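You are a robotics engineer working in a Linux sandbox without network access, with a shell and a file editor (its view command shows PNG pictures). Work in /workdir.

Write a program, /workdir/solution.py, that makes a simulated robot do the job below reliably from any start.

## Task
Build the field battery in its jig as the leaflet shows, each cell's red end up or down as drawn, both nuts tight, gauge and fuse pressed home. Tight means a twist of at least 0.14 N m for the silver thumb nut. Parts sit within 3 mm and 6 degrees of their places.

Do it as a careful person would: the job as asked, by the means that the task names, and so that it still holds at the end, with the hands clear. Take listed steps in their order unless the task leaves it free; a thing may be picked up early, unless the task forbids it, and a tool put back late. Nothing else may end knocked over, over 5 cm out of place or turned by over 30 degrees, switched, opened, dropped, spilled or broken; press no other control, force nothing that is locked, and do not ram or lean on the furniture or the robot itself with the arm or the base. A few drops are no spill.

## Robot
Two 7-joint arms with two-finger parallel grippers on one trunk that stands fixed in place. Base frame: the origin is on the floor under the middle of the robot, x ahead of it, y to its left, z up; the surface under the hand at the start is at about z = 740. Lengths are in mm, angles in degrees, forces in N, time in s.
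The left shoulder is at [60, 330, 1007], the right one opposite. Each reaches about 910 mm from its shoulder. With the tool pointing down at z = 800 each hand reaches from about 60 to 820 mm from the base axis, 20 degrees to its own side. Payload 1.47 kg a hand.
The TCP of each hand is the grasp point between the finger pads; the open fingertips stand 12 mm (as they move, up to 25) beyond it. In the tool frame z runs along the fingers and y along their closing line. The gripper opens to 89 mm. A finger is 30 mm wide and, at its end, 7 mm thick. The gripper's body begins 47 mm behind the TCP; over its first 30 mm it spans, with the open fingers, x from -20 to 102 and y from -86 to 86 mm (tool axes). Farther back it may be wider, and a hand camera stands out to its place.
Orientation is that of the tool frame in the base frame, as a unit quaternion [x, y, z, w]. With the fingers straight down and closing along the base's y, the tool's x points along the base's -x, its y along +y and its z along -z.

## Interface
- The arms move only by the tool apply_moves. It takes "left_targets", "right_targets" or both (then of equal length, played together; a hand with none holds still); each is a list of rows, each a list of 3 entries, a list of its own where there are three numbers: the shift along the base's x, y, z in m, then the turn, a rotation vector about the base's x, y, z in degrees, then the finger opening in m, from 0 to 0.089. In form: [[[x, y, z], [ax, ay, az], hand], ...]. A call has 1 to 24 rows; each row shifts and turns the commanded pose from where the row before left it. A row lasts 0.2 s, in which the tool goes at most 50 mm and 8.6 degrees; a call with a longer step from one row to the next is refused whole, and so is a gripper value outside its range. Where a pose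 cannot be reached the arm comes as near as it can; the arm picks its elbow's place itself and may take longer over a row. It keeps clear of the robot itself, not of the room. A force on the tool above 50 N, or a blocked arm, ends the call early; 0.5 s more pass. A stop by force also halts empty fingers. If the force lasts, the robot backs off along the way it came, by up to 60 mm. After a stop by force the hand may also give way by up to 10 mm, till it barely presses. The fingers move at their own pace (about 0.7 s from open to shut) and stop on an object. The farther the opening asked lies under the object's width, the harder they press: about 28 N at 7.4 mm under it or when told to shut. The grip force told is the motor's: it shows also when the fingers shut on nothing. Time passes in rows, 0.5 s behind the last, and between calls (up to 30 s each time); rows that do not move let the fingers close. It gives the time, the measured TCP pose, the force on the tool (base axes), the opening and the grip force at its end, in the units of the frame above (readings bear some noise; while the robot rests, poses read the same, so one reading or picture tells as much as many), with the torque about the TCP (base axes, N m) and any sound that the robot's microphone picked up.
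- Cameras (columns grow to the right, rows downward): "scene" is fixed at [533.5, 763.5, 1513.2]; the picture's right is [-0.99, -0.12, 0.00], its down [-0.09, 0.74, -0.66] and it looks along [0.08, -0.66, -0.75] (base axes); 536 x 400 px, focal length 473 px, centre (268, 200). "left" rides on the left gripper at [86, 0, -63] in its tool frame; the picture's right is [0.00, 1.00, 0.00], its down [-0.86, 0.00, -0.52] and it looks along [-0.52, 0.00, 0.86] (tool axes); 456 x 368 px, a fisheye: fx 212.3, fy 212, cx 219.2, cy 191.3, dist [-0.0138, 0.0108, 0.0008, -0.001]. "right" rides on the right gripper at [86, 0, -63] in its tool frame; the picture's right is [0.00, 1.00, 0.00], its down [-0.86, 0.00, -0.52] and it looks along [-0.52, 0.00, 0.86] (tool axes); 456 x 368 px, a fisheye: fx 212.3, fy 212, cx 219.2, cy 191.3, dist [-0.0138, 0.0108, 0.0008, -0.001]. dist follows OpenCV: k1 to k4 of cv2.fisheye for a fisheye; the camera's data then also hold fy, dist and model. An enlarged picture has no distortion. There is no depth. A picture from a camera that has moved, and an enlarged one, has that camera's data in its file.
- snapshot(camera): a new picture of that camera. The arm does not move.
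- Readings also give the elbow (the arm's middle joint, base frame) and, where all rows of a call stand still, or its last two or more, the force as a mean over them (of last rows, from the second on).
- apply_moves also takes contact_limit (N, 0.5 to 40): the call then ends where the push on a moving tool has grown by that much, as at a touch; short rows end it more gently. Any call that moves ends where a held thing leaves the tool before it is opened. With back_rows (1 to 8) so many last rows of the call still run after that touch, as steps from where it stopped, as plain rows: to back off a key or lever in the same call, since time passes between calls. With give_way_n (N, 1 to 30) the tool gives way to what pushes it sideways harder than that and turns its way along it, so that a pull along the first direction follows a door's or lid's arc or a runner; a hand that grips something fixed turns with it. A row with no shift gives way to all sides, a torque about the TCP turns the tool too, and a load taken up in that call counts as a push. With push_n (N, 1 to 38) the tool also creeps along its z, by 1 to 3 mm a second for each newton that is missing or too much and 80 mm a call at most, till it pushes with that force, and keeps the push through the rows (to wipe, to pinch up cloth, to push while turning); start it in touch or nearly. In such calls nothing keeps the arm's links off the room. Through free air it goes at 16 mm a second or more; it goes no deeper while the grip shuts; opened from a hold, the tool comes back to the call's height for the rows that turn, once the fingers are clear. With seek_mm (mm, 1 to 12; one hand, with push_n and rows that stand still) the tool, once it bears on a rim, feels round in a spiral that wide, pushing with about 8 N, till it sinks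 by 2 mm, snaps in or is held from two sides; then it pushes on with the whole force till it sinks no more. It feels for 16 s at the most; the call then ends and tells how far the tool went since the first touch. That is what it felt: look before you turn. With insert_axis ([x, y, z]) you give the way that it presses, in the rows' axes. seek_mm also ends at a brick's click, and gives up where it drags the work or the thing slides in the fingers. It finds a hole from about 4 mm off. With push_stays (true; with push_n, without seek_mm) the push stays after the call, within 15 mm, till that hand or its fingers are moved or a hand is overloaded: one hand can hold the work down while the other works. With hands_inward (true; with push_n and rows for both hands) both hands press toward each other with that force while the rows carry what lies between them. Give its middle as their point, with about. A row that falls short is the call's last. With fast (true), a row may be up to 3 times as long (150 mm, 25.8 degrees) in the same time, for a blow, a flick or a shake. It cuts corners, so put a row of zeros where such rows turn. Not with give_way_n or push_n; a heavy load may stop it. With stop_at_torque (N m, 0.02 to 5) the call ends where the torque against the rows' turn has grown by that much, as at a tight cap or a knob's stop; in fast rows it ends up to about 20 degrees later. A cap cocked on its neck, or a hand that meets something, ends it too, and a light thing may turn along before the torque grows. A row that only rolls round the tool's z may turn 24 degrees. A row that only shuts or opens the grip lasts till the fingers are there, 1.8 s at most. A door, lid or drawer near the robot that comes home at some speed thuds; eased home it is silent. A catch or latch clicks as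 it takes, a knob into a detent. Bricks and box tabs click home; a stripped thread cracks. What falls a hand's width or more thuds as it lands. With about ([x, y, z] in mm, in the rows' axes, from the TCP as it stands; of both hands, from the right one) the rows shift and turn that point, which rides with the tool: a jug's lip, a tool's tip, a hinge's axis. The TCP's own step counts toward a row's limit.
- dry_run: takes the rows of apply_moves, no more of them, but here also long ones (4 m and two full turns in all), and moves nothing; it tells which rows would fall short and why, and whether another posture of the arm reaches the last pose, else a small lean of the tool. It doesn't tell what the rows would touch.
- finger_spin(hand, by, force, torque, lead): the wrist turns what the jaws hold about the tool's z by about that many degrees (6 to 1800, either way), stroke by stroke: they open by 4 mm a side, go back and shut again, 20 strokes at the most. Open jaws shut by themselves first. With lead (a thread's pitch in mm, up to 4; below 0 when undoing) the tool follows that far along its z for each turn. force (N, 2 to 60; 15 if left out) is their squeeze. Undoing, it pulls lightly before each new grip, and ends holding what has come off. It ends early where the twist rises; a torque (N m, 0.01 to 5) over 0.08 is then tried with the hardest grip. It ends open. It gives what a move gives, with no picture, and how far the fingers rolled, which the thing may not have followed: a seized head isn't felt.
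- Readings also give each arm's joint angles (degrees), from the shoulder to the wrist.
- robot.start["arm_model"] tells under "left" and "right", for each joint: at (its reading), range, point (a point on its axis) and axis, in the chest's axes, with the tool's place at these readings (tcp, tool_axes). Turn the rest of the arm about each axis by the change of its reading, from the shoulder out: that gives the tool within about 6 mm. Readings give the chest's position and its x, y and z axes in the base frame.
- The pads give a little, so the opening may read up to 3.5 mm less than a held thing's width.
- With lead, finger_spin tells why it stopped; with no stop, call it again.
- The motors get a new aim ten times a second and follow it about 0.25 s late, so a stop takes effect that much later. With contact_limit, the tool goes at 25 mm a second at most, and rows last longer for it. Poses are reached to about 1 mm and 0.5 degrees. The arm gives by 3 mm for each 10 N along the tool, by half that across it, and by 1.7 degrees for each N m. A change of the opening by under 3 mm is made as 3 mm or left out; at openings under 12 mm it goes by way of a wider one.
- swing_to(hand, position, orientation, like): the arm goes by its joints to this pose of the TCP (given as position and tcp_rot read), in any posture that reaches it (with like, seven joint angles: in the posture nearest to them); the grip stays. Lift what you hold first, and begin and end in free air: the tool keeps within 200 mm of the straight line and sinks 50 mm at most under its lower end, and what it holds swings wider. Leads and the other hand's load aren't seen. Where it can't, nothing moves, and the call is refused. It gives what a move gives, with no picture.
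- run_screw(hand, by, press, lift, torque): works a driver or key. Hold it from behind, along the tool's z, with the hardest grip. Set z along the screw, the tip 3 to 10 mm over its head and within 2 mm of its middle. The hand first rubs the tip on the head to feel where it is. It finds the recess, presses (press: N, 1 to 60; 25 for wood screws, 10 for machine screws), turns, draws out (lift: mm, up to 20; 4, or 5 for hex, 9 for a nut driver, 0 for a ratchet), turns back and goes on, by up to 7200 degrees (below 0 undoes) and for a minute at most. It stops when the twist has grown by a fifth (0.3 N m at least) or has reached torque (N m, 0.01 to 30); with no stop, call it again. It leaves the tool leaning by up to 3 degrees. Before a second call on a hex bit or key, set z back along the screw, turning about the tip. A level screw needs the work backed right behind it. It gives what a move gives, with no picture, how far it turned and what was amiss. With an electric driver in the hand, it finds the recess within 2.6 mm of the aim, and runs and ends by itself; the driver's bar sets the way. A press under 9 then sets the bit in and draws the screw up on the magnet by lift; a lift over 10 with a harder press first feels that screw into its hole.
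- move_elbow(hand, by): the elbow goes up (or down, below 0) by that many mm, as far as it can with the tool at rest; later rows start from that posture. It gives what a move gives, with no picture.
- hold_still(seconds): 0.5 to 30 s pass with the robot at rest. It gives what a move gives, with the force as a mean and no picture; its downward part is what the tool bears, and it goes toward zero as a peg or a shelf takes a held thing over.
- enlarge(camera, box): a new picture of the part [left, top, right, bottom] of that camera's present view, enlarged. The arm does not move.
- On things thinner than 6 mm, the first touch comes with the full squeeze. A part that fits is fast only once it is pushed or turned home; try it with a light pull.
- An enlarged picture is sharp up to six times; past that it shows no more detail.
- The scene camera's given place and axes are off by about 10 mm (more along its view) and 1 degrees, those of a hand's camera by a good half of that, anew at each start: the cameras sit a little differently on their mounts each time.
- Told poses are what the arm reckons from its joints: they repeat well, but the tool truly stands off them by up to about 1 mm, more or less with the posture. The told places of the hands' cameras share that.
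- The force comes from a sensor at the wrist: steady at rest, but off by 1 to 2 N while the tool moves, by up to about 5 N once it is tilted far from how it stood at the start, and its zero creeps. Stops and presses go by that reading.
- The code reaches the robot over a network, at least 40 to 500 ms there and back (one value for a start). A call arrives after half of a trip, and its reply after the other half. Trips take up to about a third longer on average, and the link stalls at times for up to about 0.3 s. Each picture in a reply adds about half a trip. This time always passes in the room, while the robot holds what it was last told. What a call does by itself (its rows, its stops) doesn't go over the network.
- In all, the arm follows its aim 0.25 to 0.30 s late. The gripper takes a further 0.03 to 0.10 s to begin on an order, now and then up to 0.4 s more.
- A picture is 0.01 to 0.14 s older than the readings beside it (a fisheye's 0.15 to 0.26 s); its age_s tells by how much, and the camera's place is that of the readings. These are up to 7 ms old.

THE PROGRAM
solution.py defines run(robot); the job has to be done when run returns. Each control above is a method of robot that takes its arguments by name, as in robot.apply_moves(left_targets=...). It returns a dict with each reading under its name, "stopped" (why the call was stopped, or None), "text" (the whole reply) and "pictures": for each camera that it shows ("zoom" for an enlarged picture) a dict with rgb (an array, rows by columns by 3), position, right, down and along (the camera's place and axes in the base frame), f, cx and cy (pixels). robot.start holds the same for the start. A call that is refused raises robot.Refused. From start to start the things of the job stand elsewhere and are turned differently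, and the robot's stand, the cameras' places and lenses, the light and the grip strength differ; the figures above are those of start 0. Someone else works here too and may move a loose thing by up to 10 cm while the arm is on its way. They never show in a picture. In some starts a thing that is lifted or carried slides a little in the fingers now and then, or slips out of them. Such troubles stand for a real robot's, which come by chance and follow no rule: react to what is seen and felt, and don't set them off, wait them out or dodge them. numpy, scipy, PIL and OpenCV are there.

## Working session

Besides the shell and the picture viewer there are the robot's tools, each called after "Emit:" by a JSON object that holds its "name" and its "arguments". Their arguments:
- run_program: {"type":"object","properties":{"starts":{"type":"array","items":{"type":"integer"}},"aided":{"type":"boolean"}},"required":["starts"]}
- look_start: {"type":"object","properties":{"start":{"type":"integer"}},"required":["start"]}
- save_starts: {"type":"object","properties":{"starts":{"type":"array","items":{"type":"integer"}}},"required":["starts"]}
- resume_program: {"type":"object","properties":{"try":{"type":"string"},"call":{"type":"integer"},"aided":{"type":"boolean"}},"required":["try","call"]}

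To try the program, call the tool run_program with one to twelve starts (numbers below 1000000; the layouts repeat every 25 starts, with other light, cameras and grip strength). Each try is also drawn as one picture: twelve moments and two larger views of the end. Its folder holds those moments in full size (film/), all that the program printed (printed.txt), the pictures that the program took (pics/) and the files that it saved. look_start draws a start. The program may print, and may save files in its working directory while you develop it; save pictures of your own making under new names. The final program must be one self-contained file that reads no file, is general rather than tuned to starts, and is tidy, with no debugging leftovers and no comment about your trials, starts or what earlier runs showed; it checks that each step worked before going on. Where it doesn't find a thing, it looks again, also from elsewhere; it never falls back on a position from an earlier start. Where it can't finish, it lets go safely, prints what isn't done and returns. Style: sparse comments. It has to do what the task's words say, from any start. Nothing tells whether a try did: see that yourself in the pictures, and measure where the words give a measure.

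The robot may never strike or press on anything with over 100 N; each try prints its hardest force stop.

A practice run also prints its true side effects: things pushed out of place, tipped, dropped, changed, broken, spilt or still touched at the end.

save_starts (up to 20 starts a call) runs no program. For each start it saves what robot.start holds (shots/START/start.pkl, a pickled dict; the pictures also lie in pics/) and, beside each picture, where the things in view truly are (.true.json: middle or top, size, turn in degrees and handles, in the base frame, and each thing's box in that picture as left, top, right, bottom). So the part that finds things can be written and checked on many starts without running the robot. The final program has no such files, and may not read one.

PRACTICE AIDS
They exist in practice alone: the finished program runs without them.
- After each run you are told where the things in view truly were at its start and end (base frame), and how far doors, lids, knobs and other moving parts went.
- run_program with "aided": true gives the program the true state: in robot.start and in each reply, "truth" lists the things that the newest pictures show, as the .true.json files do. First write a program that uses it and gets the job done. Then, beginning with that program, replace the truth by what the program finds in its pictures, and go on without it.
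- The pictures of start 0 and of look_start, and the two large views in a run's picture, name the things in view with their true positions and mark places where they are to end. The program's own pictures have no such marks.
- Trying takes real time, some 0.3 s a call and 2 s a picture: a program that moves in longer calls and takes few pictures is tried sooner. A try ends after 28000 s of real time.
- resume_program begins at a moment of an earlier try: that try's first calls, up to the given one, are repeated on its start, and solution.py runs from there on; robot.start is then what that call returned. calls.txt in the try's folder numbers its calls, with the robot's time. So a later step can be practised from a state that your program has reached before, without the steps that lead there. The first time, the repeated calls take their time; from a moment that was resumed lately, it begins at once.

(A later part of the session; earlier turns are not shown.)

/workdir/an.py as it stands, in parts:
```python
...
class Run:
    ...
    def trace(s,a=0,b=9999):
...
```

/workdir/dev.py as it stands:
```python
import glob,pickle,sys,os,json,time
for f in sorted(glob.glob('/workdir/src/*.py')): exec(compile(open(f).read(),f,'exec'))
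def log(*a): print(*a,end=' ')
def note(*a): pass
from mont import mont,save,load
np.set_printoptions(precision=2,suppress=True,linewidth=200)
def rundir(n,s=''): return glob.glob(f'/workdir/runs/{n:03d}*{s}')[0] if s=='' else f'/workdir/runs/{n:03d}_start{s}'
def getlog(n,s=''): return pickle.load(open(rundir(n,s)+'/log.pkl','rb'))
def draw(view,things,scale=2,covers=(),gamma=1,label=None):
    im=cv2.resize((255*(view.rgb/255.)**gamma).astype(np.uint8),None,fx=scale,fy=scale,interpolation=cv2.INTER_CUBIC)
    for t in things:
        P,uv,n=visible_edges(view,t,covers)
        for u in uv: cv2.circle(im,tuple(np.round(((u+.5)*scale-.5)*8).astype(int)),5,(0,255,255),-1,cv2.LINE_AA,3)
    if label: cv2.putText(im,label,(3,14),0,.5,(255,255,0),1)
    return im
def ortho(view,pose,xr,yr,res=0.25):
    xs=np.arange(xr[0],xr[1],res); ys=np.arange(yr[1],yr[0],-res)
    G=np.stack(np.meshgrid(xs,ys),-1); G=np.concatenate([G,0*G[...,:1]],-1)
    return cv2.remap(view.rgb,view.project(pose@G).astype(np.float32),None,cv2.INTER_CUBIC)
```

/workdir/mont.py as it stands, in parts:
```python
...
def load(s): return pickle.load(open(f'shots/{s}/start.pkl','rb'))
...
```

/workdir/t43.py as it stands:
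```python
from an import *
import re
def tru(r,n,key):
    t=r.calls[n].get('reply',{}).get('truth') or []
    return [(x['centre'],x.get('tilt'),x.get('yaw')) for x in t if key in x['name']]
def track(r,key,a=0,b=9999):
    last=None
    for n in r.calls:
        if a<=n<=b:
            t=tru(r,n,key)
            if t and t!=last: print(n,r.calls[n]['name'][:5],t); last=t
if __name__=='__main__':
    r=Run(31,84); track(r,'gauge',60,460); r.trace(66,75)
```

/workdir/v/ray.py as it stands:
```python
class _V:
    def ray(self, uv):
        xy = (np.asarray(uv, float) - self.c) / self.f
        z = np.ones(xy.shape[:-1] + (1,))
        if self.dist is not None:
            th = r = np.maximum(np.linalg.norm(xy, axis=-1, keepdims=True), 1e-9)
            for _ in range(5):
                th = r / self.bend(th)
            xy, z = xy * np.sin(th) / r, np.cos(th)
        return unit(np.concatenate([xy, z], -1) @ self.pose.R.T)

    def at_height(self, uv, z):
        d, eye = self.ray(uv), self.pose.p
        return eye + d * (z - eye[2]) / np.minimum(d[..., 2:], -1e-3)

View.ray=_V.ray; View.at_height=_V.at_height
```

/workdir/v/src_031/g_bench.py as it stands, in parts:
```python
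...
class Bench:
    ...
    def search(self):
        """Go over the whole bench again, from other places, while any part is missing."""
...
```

```bash
cd /workdir && cat src/i_nuts.py src/j_job.py; cat hook.py probe.py resume.py
```

```text
# ---------------------------------------------------------------- turning nuts

PITCH = 0.8
LID_TOP = TABLE + 96.5
TIGHT, FIRM = 0.15, 0.2


class Wrench:
    """A hand that turns a nut about its stud in strokes, from the yaw `first` clockwise to `last`."""

    def __init__(self, arm, nut, tilt):
        self.arm, self.nut = arm, nut
        R, corner = tool([0, 0, 0], 0, tilt).R, [-15.5, 0, tip_depth(NUT.size[0])]
        self.hold = Pose([min(7, tilt / 2) - 15.5, 0, 3] - R @ corner, R)
        self.first = self.last = self.yaw = self.zero = 0.0

    def pose(self, yaw):
        lead = PITCH * wrap(yaw - (self.first + self.last) / 2) / 360
        return flat(*self.nut.pose.p[:2], LID_TOP + lead, yaw) @ self.hold

    def widen(self, obstacle):
        """Find the widest stroke that the arm reaches, and return its angle."""
        arm, heading = self.arm, azimuth(self.nut.middle - self.arm.shoulder)
        good = np.array([yaw for yaw in heading + np.arange(-120, 121, 5)
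                         if 280 < arm.stretch(self.pose(yaw)) < REACH - 4 and hand(self.pose(yaw), 34).gap(obstacle) > 8])
        run = max(np.split(good, np.flatnonzero(np.diff(good) > 6) + 1), key=len)
        if len(run) < 2:
            return 0.0
        self.yaw, half = (run[0] + run[-1]) / 2, min(80, (run[-1] - run[0]) / 2)
        self.first, self.last = self.yaw + half, self.yaw - half
        poses = [self.pose(self.first), self.pose(self.last), raised(self.pose(self.yaw))]
        return 2 * half * all(arm.stretch(p) < REACH and arm.posture(p) is not None for p in poses)

    def turn(self, yaw, **options):
        path = [self.pose(a) for a in np.linspace(self.yaw, yaw, int(abs(yaw - self.yaw) / 8) + 2)[1:]]
        stopped = self.arm.move(*path, loaded=self.arm.opening < NUT.size[0], **options)["stopped"]
        middle = (self.first + self.last) / 2
        self.yaw = middle + wrap(self.arm.pose.yaw - middle) if stopped else yaw
        return stopped

    def twist(self):
        lever = (self.arm.pose.p - self.nut.middle) / 1000
        return self.arm.reading("moment")[2] + np.cross(lever, self.arm.force)[2] - self.zero

    def regrip(self, opening):
        self.arm.grip(30)
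        self.turn(self.first, rest=3)
        self.zero += self.twist()
        self.arm.grip(opening)
        if abs(self.arm.width - NUT.size[0] + 1) > 3:
            self.arm.grip(34)
            raise Trouble("the nut is not between the fingers")

    @property
    def is_down(self):
        """Whether the nut has had about the turns that bring it down on the lid."""
        return self.nut.pose.p[2] < LID_TOP + 1.5

    def run_down(self, most=8 * 360):
        """Turn with a light grip until the nut bears or has gone `most` degrees."""
        turned, snags = 0.0, 0
        while turned < most - 1:
            self.regrip(NUT.size[0] - 5)
            stopped = self.turn(max(self.last, self.first + turned - most), stop_at_torque=0.09)
            turned += self.first - self.yaw
            self.nut.pose.p[2] = max(LID_TOP, self.nut.pose.p[2] - PITCH * (self.first - self.yaw) / 360)
            log(f"{self.first - self.yaw:.0f}{'!' if stopped else ''}/{norm(self.arm.force):.0f}")
            if stopped and self.is_down:
                break
            snags = snags + 1 if stopped else 0
            if snags > 2:
                raise Trouble("a nut sticks on its stud")
        log("ran", round(turned))

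    def start(self):
        """Turn the nut well onto its thread, short of the lid."""
        height = self.nut.pose.p[2]
        self.run_down((height - LID_TOP - 1) / PITCH * 360)
        if not self.arm.is_anchored(2):
            self.nut.pose.p[2] = height
            raise Trouble("a nut does not catch its thread")

    def wring(self):
        """One stroke with the hardest grip, in small steps; returns the greatest twist met."""
        self.regrip(0)
        peak = 0.0
        while self.yaw - 3 >= self.last and peak < FIRM:
            self.turn(self.yaw - 3)
            peak = max(peak, self.twist())
        log(f"wrung {self.first - self.yaw:.0f} {peak:.2f} {self.arm.reading('grasp_force')}")
        return peak

    def tighten(self):
        peaks = []
        while len(peaks) < 8:
            peaks.append(self.wring())
            if peaks[-1] >= FIRM or sum(peak >= TIGHT for peak in peaks) >= 3:
                return
            if peaks[-1] < 0.06:
                self.run_down(4 * 360)
        raise Trouble("a nut does not get tight")


def wrench_for(arms, nut, obstacle):
    """The way to turn the nut that has a useful stroke with the least lean."""
    for least in (90, 40):
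        for tilt in range(0, 36, 5):
            wrenches = [Wrench(arm, nut, tilt) for arm in arms]
            strokes = [wrench.widen(obstacle) for wrench in wrenches]
            if max(strokes) >= least:
                return wrenches[int(np.argmax(strokes))]
    raise Trouble("no hand can turn the nut")

# ---------------------------------------------------------------- the job

class Step:
    """A part, its seat in the jig, the part that guides it, and how far above its seat it meets that part."""

    def __init__(self, kind, seat, guide, entry):
        self.kind, self.seat, self.guide, self.entry = kind, seat, guide, entry

    def goal(self, jig):
        return Thing(self.kind, jig.pose @ self.seat)


STACK = [Step(CELL, flat(x, y, 8), JIG, 13) for x, y in CUPS[0:2] + CUPS[4:6]]
STACK += [Step(CELL, Pose([x, y, 73], OVERTURNED), JIG, 13) for x, y in CUPS[2:4] + CUPS[6:8]]
STACK += [Step(FRAME, flat(0, 0, 60), JIG, 48.5)]
STACK += [Step(kind, flat(x, 0, 73), FRAME, 5) for kind, x in ((RED, -54), (BLUE, 0), (BLACK, 54))]
STACK += [Step(LID, flat(0, 0, 87), JIG, 21.5)]
STACK += [Step(NUT, flat(x, 0, 101.5), LID, 7) for x in (-STUD, STUD)]
PLUGS = [Step(GAUGE, flat(22, 0, 98.7), LID, 6.2), Step(FUSE, flat(-36, 0, 98), LID, 6.5)]


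class Target:
    """Where the held part has to go; it follows the part that guides it as that is measured anew."""

    def __init__(self, arm, part, guide, entry):
        self.arm, self.entry = arm, entry
        self.guide = Thing(guide.kind, guide.pose)
        self.seat = guide.pose.inv @ part

    @property
    def part(self):
        return self.guide.pose @ self.seat

    def over(self, height):
        return (self.part @ self.arm.load.hold).shifted(Z * height)

    @property
    def height(self):
        return self.arm.pose.p[2] - self.over(0).p[2]


def is_seated(thing, goal):
    off = thing.middle - goal.middle
    turned = min(norm(rotvec((goal.pose @ turn).R @ thing.pose.R.T)) for turn in goal.kind.likenesses())
    return thing.kind is goal.kind and norm(off[:2]) < 4 and abs(off[2]) < 5 and turned < 13


def persist(action, *arguments):
    """Try an action up to three times."""
    for _ in range(2):
        try:
            return action(*arguments)
        except Trouble as trouble:
            log("\nTROUBLE", trouble)
            continue
    return action(*arguments)


class Job(Handling):
    def align(self, arm, target):
        """Measure the held part and the part that guides it in one picture."""
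        guide, wide = target.guide, arm.load.kind.size[0] > 100
        view = arm.zoom(np.r_[arm.carried().cloud, guide.cloud if wide else square(target.part, 0, 0, 45, 35)])
        arm.load.confirm(view)
        covers = [arm.carried()] + [t for t in self.things() if t.kind is not guide.kind]
        slack = (2, 2, 1, 0.1, 0.1, 1) if wide else (2, 2, 0, 0, 0, 1)
        starts = [guide, sweep(view, Thing(guide.kind, guide.pose), [0], 2.5, covers)]
        fits = [settle([view], start, slack, covers=covers) for start in starts]
        guide.pose = max(fits, key=lambda fit: agreement([view], fit, covers, 1.5)).pose
        log(f"a{agreement([view], guide, covers, 1.5):.2f}")

    def approach(self, arm, target):
        """Bring the held part to just above its mouth."""
        self.align(arm, target)
        arm.move(target.over(target.entry + 15), target.over(target.entry + 5), rest=2, contact_limit=6)
        self.align(arm, target)
        arm.move(target.over(target.entry + 3))

    def drop_in(self, arm, target):
        self.approach(arm, target)
        arm.move(target.over(target.entry - 4), step=1, contact_limit=3)
        log("in", round(target.height - target.entry, 1))
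        if target.height > target.entry - 2.5:
            arm.play(arm.still(2), push_n=8, seek_mm=3, insert_axis=[0, 0, -1])
            log("SEEK", (arm.pose.p - target.over(0).p).round(1))
        return -4 < self.lower(arm, target.over(0)) < min(4, target.entry / 2)

    def over_studs(self, arm, target):
        """Feel a long part onto the studs, one end after the other."""
        aside = -75 * self.frame.R[:, 1] - 35 * unit(target.over(0).R[:, 0] * [1, 1, 0])
        self.travel(arm, self.above(arm, target.over(target.entry + 20).shifted(aside)))
        self.align(arm, target)
        arm.move(target.over(target.entry + 20))
        tips = target.part.shifted(Z * target.entry)
        far = X * np.sign((tips.inv @ (arm.pose @ CAMERA.p))[0])

        def pose(a, b):
            a, b = a + far * STUD, b - far * STUD
            return tips @ Pose(a, rot(unit(np.cross(far, a - b)) * between(far, a - b))) @ Pose(-far * STUD) @ arm.load.hold

        def sinks(up, down):
            arm.move(up, step=3, rest=3)
            free = arm.force
            arm.move(down, step=1.5, rest=4)
            log(f"t{(arm.force - free)[2]:.1f}")
            if arm.force[2] - free[2] < 0.8:
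                return True
            arm.move(up, step=3, rest=2)
            arm.load.confirm(arm.zoom(arm.carried().cloud))
            return False

        rings = [(0, 0)] + [(rot([0, 0, 360 * i / n]) @ X * r)[:2] for r, n in ((0.9, 6), (1.8, 12)) for i in range(n)]
        for x, y in rings:
            if sinks(pose([x, y, 2.5], [x, y, 9]), pose([x, y, -3], [x, y, 3.5])):
                for swing in (0, 0.8, -0.8, 1.6, -1.6, 2.4, -2.4):
                    if sinks(pose([x, y, -3], [x, y + swing, 2.5]), pose([x, y, -3], [x, y + swing, -3])):
                        return abs(self.lower(arm, target.over(0))) < 3
        return False

    def push_in(self, arm, target):
        self.approach(arm, target)
        arm.bear_down(19, target.over(-4).p[2])
        if target.height > target.entry - 2.5:
            arm.play(arm.still(2), push_n=19, seek_mm=2, insert_axis=[0, 0, -1])
            log("SEEK", (arm.pose.p - target.over(0).p).round(1))
        return target.height < target.entry - 2.5 and arm.is_anchored(2.5)

    def insert(self, arm, stop, step):
        target = Target(arm, stop.part, next(t for t in self.things() if t.kind is step.guide), step.entry)
        way = self.over_studs if step.kind in (FRAME, LID) else self.push_in if step in PLUGS else self.drop_in
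        for _ in range(3):
            if way != self.over_studs:
                self.travel(arm, self.above(arm, target.over(step.entry + 20)))
            if way(arm, target):
                self.built.append(Thing(step.kind, stop.part))
                arm.let_go(stop.opening)
                self.rise(arm)
                return self.confirm(arm, self.built[-1])
            arm.move(arm.aim.shifted(Z * (step.entry + 8 - target.height)), step=5)
        raise Trouble(f"the {step.kind.name} does not go into its place")

    def confirm(self, arm, part):
        """Look whether a part has stayed where it was put, and the right way round."""
        place, view = part.pose, self.sight(arm, part, 2)
        if not view or part.kind in (CELL, GAUGE) and other_way_round(view, part, self.things(but=part)):
            self.built.remove(part)
            raise Astray(part, "does not show in its place")
        part.pose = place

    def advance(self, step):
        """Take a part one move toward its place; true once it is there."""
        goal = step.goal(self.jig)
        for thing in self.loose:
            if is_seated(thing, goal):
                log("SEATED")
                self.loose.remove(thing)
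                self.built.append(goal)
                return True
        if any(self.shift(thing) for thing in self.loose if thing.propped):
            return False
        found = self.choose(goal)
        if not found:
            if any(self.shift(thing, goal) for thing in self.loose if thing.kind is step.kind):
                return False
            self.loose = [thing for thing in self.loose if thing.kind is not step.kind]
            raise Trouble(f"there is no way to bring a {step.kind.name} to its place")
        thing, route = found
        first, last = route[0], route[-1]
        self.pick(first, thing)
        if last is not first:
            self.hand_over(first.arm, last.arm, last.grasp)
        self.insert(last.arm, last.stops[-1], step)
        return True

    def clear_way(self):
        """Move a part that the pack would put out of reach; true if there is none."""
        pack = [step.goal(self.jig) for step in STACK]
        blocked = (thing for thing in self.loose if thing.kind is not CELL
                   and not cheapest(self.arms, grasps(thing), [pick_station(thing, self.things(but=thing) + pack)]))
        return not any(self.shift(thing, later=pack) for thing in blocked)

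    def recover(self, trouble):
        """Empty the hands and find again what has gone astray."""
        for action in (self.rise, self.empty):
            for arm in self.arms:
                action(arm)
        if isinstance(trouble, Astray):
            for place in trouble.places:
                self.look_round(trouble.kind, place)
        self.search()

    def persevere(self, action, *arguments):
        """Repeat an action until it reports success, and put right what goes wrong in between."""
        trouble = None
        for _ in range(12):
            try:
                if trouble:
                    self.recover(trouble)
                trouble = None
                if action(*arguments):
                    return
            except Trouble as new:
                log("\nTROUBLE", new)
                note("trouble", self)
                trouble = new
        raise trouble or Trouble("it takes too many moves")

    def work_nut(self, nut, actions):
        """Bring the fingers down round a nut on its stud and turn it as the actions say."""
        wrench = wrench_for(self.arms, nut, self.leaflet.cloud)
        arm = wrench.arm
        log("\nnut", arm.side, round(between(wrench.hold.R[:, 2], -Z)), round(wrench.first - wrench.last))
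        arm.opening = 34
        self.travel(arm, raised(wrench.pose(wrench.yaw)))
        try:
            for height, span in ((19, 3), (0, 2)):
                if not self.sight(arm, nut, span):
                    raise Trouble("a nut is not on its stud")
                if arm.move(wrench.pose(wrench.yaw).shifted(Z * height), rest=2, contact_limit=5)["stopped"]:
                    raise Trouble("something is in the way to a nut")
            try:
                for action in actions:
                    action(wrench)
            finally:
                arm.grip(34)
                wrench.turn((wrench.first + wrench.last) / 2)
        finally:
            self.rise(arm)

    def fasten(self):
        """Draw the nuts down in turn, as one alone would tip the lid up."""
        a, b = (thing for thing in self.built if thing.kind is NUT)
        for nut, actions in ((a, [Wrench.start]), (b, [Wrench.run_down]), (a, [Wrench.run_down, Wrench.tighten]),
                             (b, [Wrench.tighten]), (a, [Wrench.tighten])):
            persist(self.work_nut, nut, actions)

    def press_home(self, part):
        """Press on a plug with the shut fingers until it sinks no more."""
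        top = part.pose @ (Z * part.kind.size[2])
        arm, pose = poking(self.arms, top, self.leaflet.cloud)
        arm.opening = 0
        self.travel(arm, raised(pose))
        arm.move(pose.shifted(Z * 12), step=10, rest=2)
        arm.move(pose.shifted(-4 * Z), step=1.5, contact_limit=2)
        pressed = arm.bear_down(24, pose.p[2] - 6)
        height = arm.pose.p[2] - pose.p[2]
        log("\npress", arm.side, round(between(pose.R[:, 2], -Z)), round(height, 1))
        self.rise(arm)
        if not pressed or height > 2:
            raise Trouble(f"the {part.kind.name} does not go home")

    def plug(self, step):
        self.persevere(self.advance, step)
        persist(self.press_home, self.built[-1])

    def inspect(self):
        arm = self.handiest(self.frame.p)
        self.look_from(arm, (0, -90, 290), (0, 0, 95))
        for part in self.built[-4:]:
            if not self.sight(arm, part, 2):
                raise Trouble(f"the {part.kind.name} does not show in its place")

    def tasks(self):
        return [("finding the parts", self.survey),
                ("making room", partial(self.persevere, self.clear_way)),
                *((step.kind.name, partial(self.persevere, self.advance, step)) for step in STACK),
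                ("tightening the nuts", self.fasten),
                *((step.kind.name, partial(self.plug, step)) for step in PLUGS),
                ("the last look", self.inspect)]

    def withdraw(self):
        """Put down what the hands still hold and take them clear."""
        for action in (self.rise, self.empty, self.park) if self.frame else ():
            for arm in self.arms:
                with suppress(Trouble):
                    action(arm)


def run(robot):
    job = Job(robot)
    tasks = job.tasks()
    for done, (_, task) in enumerate(tasks):
        try:
            task()
        except Exception as trouble:
            print(f"Stopped: {trouble}. Not done: {', '.join(name for name, _ in tasks[done:])}.")
            break
    else:
        print("The battery is built.")
    job.withdraw()


import pickle as _pk, time as _time
LOG=dict(views=[],fits=[],calls=[],marks=[]); _N=[0]; _T0=_time.time()
def _P(p): return (p.p.copy(),p.R.copy())
def _TH(t): return (t.kind.name,)+_P(t.pose)+(t.propped,t.vouched)
_call=Link.call
def _hcall(self,name,**a):
    _N[0]+=1
    try: r=_call(self,name,**a)
    except Trouble as e:
        LOG['calls'].append(dict(n=_N[0],name=name,args=a,refused=str(e))); raise
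    LOG['calls'].append(dict(n=_N[0],name=name,args=a,reply={k:v for k,v in r.items() if k not in('pictures','arm_model')})); return r
Link.call=_hcall
_view=Arm.view
def _hview(self,pic):
    v=_view(self,pic)
    if pic is not self.lens:
        v.n=_N[0]; LOG['views'].append(dict(n=v.n,side=self.side,pic={k:x for k,x in pic.items() if k!='rgb'},tcp=_P(self.pose),width=self.width,camera=_P(self.camera)))
    return v
Arm.view=_hview
_settle=settle; _QUIET=[0]
def settle(views,thing,*a,**k):
    b=_TH(thing); r=_settle(views,thing,*a,**k)
    if not _QUIET[0]:
        cov=k.get('covers',a[2] if len(a)>2 else ())
        LOG['fits'].append(dict(at=_N[0],views=[v.n for v in views],before=b,after=_TH(thing),covers=[_TH(c) for c in cov if c is not thing],slack=a[0] if a else k.get('slack')))
    return r
_find=find
def find(*a,**k):
    _QUIET[0]+=1
    try: return _find(*a,**k)
    finally: _QUIET[0]-=1
_fa=find_astray
def find_astray(views,kind,region,things):
    _QUIET[0]+=1
    try: t=_fa(views,kind,region,things)
    finally: _QUIET[0]-=1
    LOG.setdefault('astray',[]).append(dict(views=[v.n for v in views],kind=kind.name,region=(_P(region[0]),)+tuple(region[1:]),things=[_TH(x) for x in things],found=t and _TH(t))); return t
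def log(*a):
    LOG['text']=LOG.get('text','')+' '.join(str(x) for x in a)+' '
    if a and str(a[0]).startswith('\n'): LOG['text']+=f'@{_N[0]} '
def note(tag,job=None,**k):
    st=None if job is None or job.frame is None else dict(frame=_P(job.frame),fixed=[_TH(t) for t in job.fixed],loose=[_TH(t) for t in job.loose],built=[_TH(t) for t in job.built],done=getattr(job,'done',0),arms=[dict(camera=_P(a.camera),opening=a.opening,load=a.load and dict(kind=a.load.kind.name,hold=_P(a.load.hold),width=a.load.width)) for a in job.arms])
    LOG['marks'].append(dict(n=_N[0],tag=tag,state=st,wall=_time.time()-_T0,**k)); dump()
def dump(): _pk.dump(LOG,open('log.pkl','wb'))
_RES=None
def begin(robot):
    if _RES is None:
        LOG['start']={k:v for k,v in robot.start.items() if k!='pictures'}; LOG['lens']={s:{k:v for k,v in robot.start['pictures'][s].items() if k!='rgb'} for s in('left','right')}
        return Job(robot),0
    S=_RES['start']; LOG['start']={k:v for k,v in S.items() if k!='pictures'}; LOG['lens']={s:dict(p) for s,p in S['pictures'].items()}
    for p in S['pictures'].values(): p['rgb']=np.zeros((368,456,3),np.uint8)
    class R:
        start=S
        def __getattr__(s,n): return getattr(robot,n)
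    b=Job(R()); b.link.state=_RES['last']; st=_RES['mark']['state']; _N[0]=_RES['mark']['n']
    K={k.name:k for k in list(globals().values()) if isinstance(k,Kind)}
    b.frame=Pose(*st['frame']); b.fixed,b.loose,b.built=([Thing(K[t[0]],Pose(t[1],t[2]),*t[3:4]) for t in st[k]] for k in('fixed','loose','built')); b.jig,b.leaflet=b.fixed[:2]
    for a,s in zip(b.arms,st['arms']):
        a.camera=Pose(*s['camera']); a.opening=s['opening']; a.aim=a.pose; L=s['load']
        if L: a.load=Load.__new__(Load); a.load.__dict__.update(arm=a,kind=K[L['kind']],hold=Pose(*L['hold']),look=K[L['kind']],width=L['width'],down=np.array([0,0,1.]),last_held=a.pose.p)
    b.done=st['done']
    note('survey',b); return b,b.done
def run(robot):
    b,k=begin(robot)
    try:
        for i,(name,task) in list(enumerate(b.tasks()))[k:]:
            if i==20: log('\nlast')
            task(); b.done=i+1; note('survey' if i==0 else f'step{i}',b)
        print('DONE')
    except Trouble as e: print('GAVE UP at',len(b.built),e); log('\nGAVE UP',e); note('end',b)
    except Exception:
        import traceback; log('\n',traceback.format_exc()); note('end',b); print('CRASH',traceback.format_exc()[-300:]); return
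    try: b.withdraw()
    finally: dump()
"resume.py run start tag probe -> solution.py with the state of that mark built in; prints the call number"
from an import *
import base64,zlib
r=Run(int(sys.argv[1]),int(sys.argv[2])); m=[m for m in r.marks if m['tag']==sys.argv[3]][-1]
st=dict(r.log['start']); st.pop('truth',None)
st['pictures']=r.log.get('lens') or {s:{k:v for k,v in [v for v in r.log['views'] if v['side']==s][0]['pic'].items()} for s in('left','right')}
last=[c['reply'] for k,c in r.calls.items() if k<=m['n'] and 'left_position' in c.get('reply',{})][-1]; last={k:v for k,v in last.items() if k not in('truth','text')}
def plain(x): return x.tolist() if isinstance(x,(np.ndarray,np.generic)) else {k:plain(v) for k,v in x.items()} if isinstance(x,dict) else [plain(v) for v in x] if isinstance(x,(list,tuple)) else x
open('v/state.py','w').write('\n_RES='+repr(plain(dict(start=st,mark=m,last=last)))+'\n')
os.system(f'./mk.sh hook.py v/state.py {sys.argv[4]}'); print('call',m['n'])
```

```bash
cd /workdir && cat an.py | head -60; cat t51.py; cat tx.py; ls; ls tries 2>/dev/null | tail -5
```

```text
from dev import *
KINDS={k.name:k for k in list(globals().values()) if isinstance(k,Kind)}
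exec(open('/workdir/v/ray.py').read()); KINDS['hand']=hand_kind(19); KINDS['fingers']=fingers_kind(88.8); os.system('rm -f v/z.png v/y.png')
NAMES={'lithium cell':CELL,'orange frame':FRAME,'red contact block':RED,'blue contact block':BLUE,'black contact block':BLACK,'pack lid':LID,'silver thumb nut':NUT,'pack fuse':FUSE}
def TH(t): return Thing(KINDS[t[0]],Pose(t[1],t[2]),*t[3:4])
def truth(s):
    T={}
    for c in ['scene','left','right']:
        for t in json.load(open(f'/workdir/shots/{s%25}/pics/000_{c}.true.json'))['things']: T[(t['name'],tuple(t['centre']))]=t
    return list(T.values())
class Run:
    def __init__(s,n,start=None):
        s.dir=glob.glob(f'/workdir/runs/{n:03d}*')[0] if start is None else f'/workdir/runs/{n:03d}_start{start}'
        s.start=start; s.log=pickle.load(open(s.dir+'/log.pkl','rb')); s.V={v['n']:v for v in s.log['views']}; s.calls={c['n']:c for c in s.log['calls']}; s.marks=s.log['marks']; s.fits=s.log['fits']
    def view(s,n,camera=None):
        v=s.V[n]; f=sorted((f for f in glob.glob(f'{s.dir}/pics/*.png') if '/000_' not in f),key=lambda f:int(f.split('/')[-1].split('_')[0]))[::-1][list(s.V)[::-1].index(n)]
        pic=dict(v['pic'],rgb=cv2.imread(f)[...,::-1].copy()); t=Pose(*v['tcp'])
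        w=View(pic,t@(camera or (Pose(*v['camera']) if 'camera' in v else CAMERA.nudged(v['mount']))),[Thing(hand_kind(round(v['width']+1),False),t)]); w.n=n; w.tcp=t; w.side=v['side']; return w
    def tcp(s,n,side):
        r=s.calls[n]['reply']; return Pose(r[side+'_position'],Rotation.from_quat(r[side+'_tcp_rot']).as_matrix())
    def trace(s,a=0,b=9999):
        for n,c in s.calls.items():
            if a<=n<=b:
                for m in s.marks:
                    if m['n']==n-1: print('  --',m['tag'])
                A=c['args']; r=c.get('reply',{})
                if c['name'] in('enlarge','snapshot'): print(n,c['name']); continue
                side='left' if 'left_targets' in A or A.get('hand')=='left' else 'right'; rows=A.get(side+'_targets',[])
                o={k:v for k,v in A.items() if not k.endswith('targets') and k not in('hand','position','orientation','like')}
                d=np.sum([x[0] for x in rows],0)*1000 if rows else np.zeros(3); w=np.sum([x[1] for x in rows],0) if rows else np.zeros(3)
                if not r: print(n,c['name'],'REFUSED',c['refused']); continue
                L=lambda v,k=1: ','.join(f'{x:.{k}f}' for x in v)
                print(n,c['name'][:5],side[0],len(rows),f"d={L(d)} w={norm(w):.0f} g={rows[-1][2]*1000 if rows else 0:.0f}",o or '',f"> {L(r[side+'_position'])} F={L(r[side+'_wrist_force'])} M={L(r[side+'_moment'],2)} w={r[side+'_gripper_width']} g={r[side+'_grasp_force']}",(r['stopped'] or '')[:70])
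    def show(s,ns,cols=3,scale=1,gamma=.8,out='v/z.png',overlay=True):
        ims=[]
        for n in ns:
            v=s.view(n); F=[f for f in s.fits if n in f['views']] if overlay else []; im=draw(v,[],scale,gamma=gamma,label=str(n))
            for f in F:
                P,uv,_=visible_edges(v,TH(f['after']),[TH(c) for c in f['covers']])
                for u in uv: cv2.circle(im,tuple(np.round(((u+.5)*scale-.5)*8).astype(int)),4,(0,255,255),-1,cv2.LINE_AA,3)
            ims.append(im)
        save(out,mont(ims,cols))
    def stock(s):
        st=[m for m in s.marks if m['tag']=='survey'][0]['state']; T=truth(s.start); J=Pose(*st['frame']); out=f'{s.start} J{J.p[:2].round(1)}{J.yaw:.1f}'
        for t,d in zip(st['fixed']+st['loose'],st['dbg']):
            t=TH(t); tt=[u for u in T if NAMES[u['name']] is t.kind]
            e=min([np.r_[t.middle-u['centre']+(t.kind is LID)*4.5*Z,abs(between(t.pose.R[:,2],Z)-u['tilt'])] for u in tt],key=norm) if tt else None
            if d: out+=f' {t.kind.name[:3]}{d[0]}'+('' if e is None else f'/{norm(e):.0f}' if norm(e)<5 else f'/BAD{norm(e):.0f}{(J.inv@t.middle).round()[:2]}')
        print(out)
def restore(r,tag,n=None):
    "an offline Job in the state of a mark"
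    m=[m for m in r.marks if m['tag']==tag][-1]; st=m['state']
    class R: start=load(r.start%25)
    b=Job(R); b.frame=Pose(*st['frame']); b.fixed,b.loose,b.built=([TH(t) for t in st[k]] for k in('fixed','loose','built')); b.jig,b.leaflet=b.fixed[:2]
    for a,s in zip(b.arms,st['arms']): a.camera=Pose(*s['camera']) if 'camera' in s else CAMERA.nudged(s['mount']); a.opening=s['opening']
    b.link.state=[c['reply'] for k,c in r.calls.items() if k<=(n or m['n']) and 'left_position' in c.get('reply',{})][-1]
    return b
from t43 import *
r=Run(31,90); print(r.log['text'].split('\npick')[0][100:700])
st=r.marks[0]['state']; J=Pose(*st['frame']); things=[TH(t) for t in st['fixed']]
V=[take_grey(r.view(n),J) for n in r.V if 20<n<=56]; print([v.n for v in V])
for sc,pose in candidates(V,RACK,UPRIGHT,(J,*BENCH),things[:2],[things[0]],5):
    shown=seeing(V,pose@RACK.middle)
    for t in headings(shown[0],RACK,UPRIGHT,pose,things[:2]) if shown else ():
        settle(shown[:1],t,(5,5,1.5,0,0,5),(4,3,2),things[:2])
        print(' ',round(sc,2),[v.n for v in shown],t.pose,[round(agreement([v],t,things[:2],1.3),2) for v in shown],round(markings(shown[:2],t,things[:2]),2))
for s in (15,):
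  for d in glob.glob('runs/02*_start15')[-1:]:
    q=Run(int(d[5:8]),15); print([TH(t).pose for m in q.marks[:1] for t in m['state']['fixed'] if t[0]=='rack'])
sh=seeing(V,np.array([640,220,749.])); save('v/z.png',mont([draw(v,[],1,gamma=.8,label=str(v.n)) for v in sh[:2]],2))
"tx.py run [starts] : the logs of a run"
import sys,glob,pickle
for d in sorted(glob.glob(f'/workdir/runs/{int(sys.argv[1]):03d}_*')):
    if len(sys.argv)>2 and d.split('start')[-1] not in sys.argv[2:]: continue
    L=pickle.load(open(d+'/log.pkl','rb')); print('==',d.split('/')[-1]); print(L.get('text'))
an.py
both.sh
dev.py
drops.py
ds.py
e1.py
geofit.py
hook.py
lib0.py
mk.sh
mont.py
pics
probe.py
probe2.py
probe3.py
resume.py
runs
shots
show.py
solution.py
src
start0
sub.py
t.py
t1.py
t10.py
t11.py
t12.py
t13.py
t14.py
t15.py
t16.py
t17.py
t18.py
t19.py
t2.py
t20.py
t21.py
t22.py
t23.py
t24.py
t25.py
t26.py
t27.py
t28.py
t29.py
t3.py
t30.py
t31.py
t32.py
t33.py
t34.py
t35.py
t36.py
t37.py
t38.py
t39.py
t4.py
t40.py
t41.py
t42.py
t43.py
t44.py
t45.py
t46.py
t47.py
t48.py
t49.py
t5.py
t50.py
t51.py
t6.py
t7.py
t8.py
t9.py
tab.py
tr.py
tx.py
v
```

```bash
cd /workdir && cat > t52.py <<'EOF'
import glob,pickle,re
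F=[];C={'frame':[],'lid':[]};P={'frame':[],'lid':[]}
for d in sorted(glob.glob('runs/02[5-9]_*')+glob.glob('runs/03*')):
    try: L=pickle.load(open(d+'/log.pkl','rb'))
    except Exception: continue
    for line in L.get('text','').split('\n'):
        if line.startswith('pick gauge') or line.startswith('pick fuse'):
            m=re.findall(r'(-?\d+\.\d):(-?\d+)/(\d+)',line)
            if m and 'put down' not in line: F.append(line.split()[1][0]+m[-1][0]+':'+m[-1][1])
        for k in C:
            if line.startswith('pick '+k):
                s=re.findall(r' s(\d\.\d\d)',line)
                P[k].append(min(s[:4],default=''))
                if len(s)>4: C[k].append(s[-1])
print(' '.join(F)); print({k:sorted(v) for k,v in C.items()}); print({k:sorted(v)[:12] for k,v in P.items()})
EOF
python t52.py; python -c "
from an import *
r=Run(31,71); r.trace(408,417)
for n in (410,411,412,413,414,415):
    c=r.calls[n]; print(n, c.get('reply',{}).get('left_joint angles'), c['args'].get('like') and np.round(c['args']['like']))
"
```

```text
g5.5:24 f4.8:25 g7.3:20 g6.4:24 f5.3:24 g5.6:24 f4.6:25 g13.8:19 g13.9:19 g13.9:20 g8.4:19 g11.1:20 g11.1:20 g5.5:25 f15.1:0 f4.4:25 g5.2:25 g8.3:21 g5.4:25 g5.3:24 f5.2:24 g5.8:25 f5.0:24 g6.0:25 f4.4:25 g5.6:25 f3.2:25 g7.1:24 f4.2:24 g6.3:24 f5.2:24 g6.0:25 f4.7:24 g5.8:24 f6.7:20 f4.7:25 g5.8:25 f4.4:25 g5.4:24 f4.3:24 g6.3:25 f5.2:25 g5.3:24 g5.2:24 f4.0:24 g8.0:24 g5.1:25 f-0.1:22 g6.0:25 f5.3:24 g6.1:25 f5.2:25 g5.6:25 f4.7:25 g6.0:24 f4.9:24 g4.9:24 f4.2:25 g5.8:24 f4.3:25
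{'frame': ['0.72', '0.86', '0.89', '0.92', '0.93', '0.93', '0.94', '0.94', '0.94', '0.94', '0.95', '0.95', '0.95', '0.95', '0.96', '0.96', '0.96', '0.96', '0.96', '0.96', '0.97', '0.97', '0.98', '0.98'], 'lid': ['0.92', '0.92', '0.93', '0.93', '0.94', '0.94', '0.94', '0.94', '0.94', '0.94', '0.95', '0.95', '0.95', '0.97', '0.97', '0.97', '0.97', '0.97', '0.97', '0.98', '0.98', '0.98', '0.99']}
{'frame': ['0.26', '0.44', '0.47', '0.52', '0.52', '0.53', '0.55', '0.76', '0.76', '0.76', '0.80', '0.86'], 'lid': ['0.24', '0.81', '0.84', '0.84', '0.84', '0.85', '0.87', '0.87', '0.87', '0.87', '0.88', '0.88']}
408 apply l 1 d=0.0,0.0,0.0 w=0 g=46  > 555.9,421.7,766.6 F=-0.6,-0.1,0.2 M=-0.02,-0.03,0.01 w=58.8 g=28.0 
409 apply l 2 d=0.0,0.0,0.0 w=0 g=46  > 555.9,421.7,766.6 F=-0.7,0.0,0.4 M=-0.03,-0.03,-0.01 w=58.8 g=27.9 
410 enlarge
411 apply l 3 d=0.0,0.0,20.0 w=0 g=46  > 555.6,420.9,786.8 F=-0.3,0.3,-0.9 M=-0.02,-0.05,-0.01 w=58.8 g=28.2 
412 apply l 6 d=-0.5,-0.7,110.6 w=0 g=46  > 555.7,421.0,897.8 F=-0.5,0.1,-0.3 M=-0.01,-0.02,0.00 w=58.8 g=28.0 
413 apply l 2 d=0.1,0.1,59.9 w=0 g=46  > 555.2,421.0,956.9 F=-0.3,-0.1,-0.5 M=0.01,-0.02,0.02 w=58.8 g=27.9 
414 swing_to REFUSED swing_to was refused: it found no way there; nothing moved
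415 apply l 19 d=87.8,-387.3,-59.9 w=103 g=46  > 623.5,115.1,909.9 F=-0.6,0.4,-0.5 M=-0.02,-0.06,0.06 w=58.8 g=27.7 
  -- trouble
416 apply l 16 d=7.1,270.2,-12.5 w=83 g=46  > 630.2,385.4,897.5 F=-0.4,-0.1,-0.3 M=0.02,-0.01,0.03 w=58.8 g=28.3 
417 enlarge
410 None None
411 [29.5, 42.7, -57.5, 139.6, -53.3, -50.7, 51.5] None
412 [38.9, 18.0, -70.3, 134.5, -87.2, -32.6, 73.7] None
413 [52.2, 14.9, -83.9, 124.4, -111.6, -34.4, 100.0] None
414 None [ 31.   9. -40. 118. -35.  18.  -3.]
415 [17.3, 71.9, -51.4, 26.8, -101.1, -90.6, 96.0] None
```

```bash
cd /workdir && cat > t52.py <<'EOF'
import glob,pickle,re
F=[]
for d in sorted(glob.glob('runs/02[8-9]_*')+glob.glob('runs/03*')):
    try: L=pickle.load(open(d+'/log.pkl','rb'))
    except Exception: continue
    for line in L.get('text','').split('\n'):
        if (line.startswith('pick gauge') or line.startswith('pick fuse')) and 'put down' not in line:
            m=re.search(r'((?:-?\d+\.\d:-?\d+/\d+ )+)',line)
            if m:
                q=re.findall(r'(-?\d+\.\d):(-?\d+)/(\d+)',m.group(1)); F.append(line.split()[1][0]+f"{float(q[-1][0])-4:.1f}:{max(int(x[1]) for x in q)}")
print(' '.join(F))
EOF
python t52.py; python tx.py 31 90 | grep -A1 -E "pick (gauge|fuse)" | cut -c1-420
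```

```text
g-0.4:20 f-4.3:18 g-0.3:20 f-5.1:18 g0.1:19 f-1.2:19 g0.1:20 f-0.5:19 g-0.5:19 f-4.1:19 g-2.5:20 f-0.5:20 g-0.1:19 f2.5:19 f-0.5:19 g-0.4:19 f-1.1:19 g-4.2:15 f-1.4:19 g-0.5:20 f-1.6:19 g-0.2:20 g-0.6:19 f-4.4:19 g0.0:19 g-0.5:19 f-4.4:19 g-0.1:19 f-1.5:19 g0.3:19 f-0.8:19 g-0.2:20 f-4.1:18 g-0.4:20 f-1.1:19 g-0.2:20 f-0.8:19 g-0.1:19 f-2.7:19
pick gauge right 9.3 tilt 0 @915 s0.93 r1.10 s0.85 s0.85 s0.85 m0.93 a0.79 m0.93 a0.87 11.0:0/1 9.9:3/1 9.1:6/1 8.7:8/1 7.4:11/3 7.1:12/3 6.8:13/0 6.5:15/1 3.6:13/1 3.6:15/1 3.6:18/4 3.6:18/1 3.6:20/2 s0.90 r1.09 6.1:3/1 6.1:6/1 6.1:10/2 6.0:13/3 6.0:16/4 6.0:18/3 6.0:19/1 6.0:21/2 6.0:22/1 6.0:22/1 6.0:23/1 6.0:24/2 
press right 10 0.3 @975 
pick fuse right 9.2 tilt 0 @976 s0.96 r0.18 s0.92 s0.90 s0.92 m0.92 a0.80 m0.89 a0.89 11.3:1/0 10.0:4/1 9.4:7/3 8.9:10/2 7.5:12/3 7.1:14/2 6.7:14/1 6.4:15/1 3.4:13/1 3.3:15/1 3.2:16/2 3.1:17/3 3.0:18/1 2.9:19/1 s0.95 5.7:3/1 5.5:6/1 5.4:8/1 5.3:11/1 5.2:14/1 5.1:17/2 5.1:19/2 5.1:20/2 5.0:21/2 5.0:22/2 5.0:23/2 5.0:24/2 4.9:24/2 
press left 15 -0.4 @1040 
```

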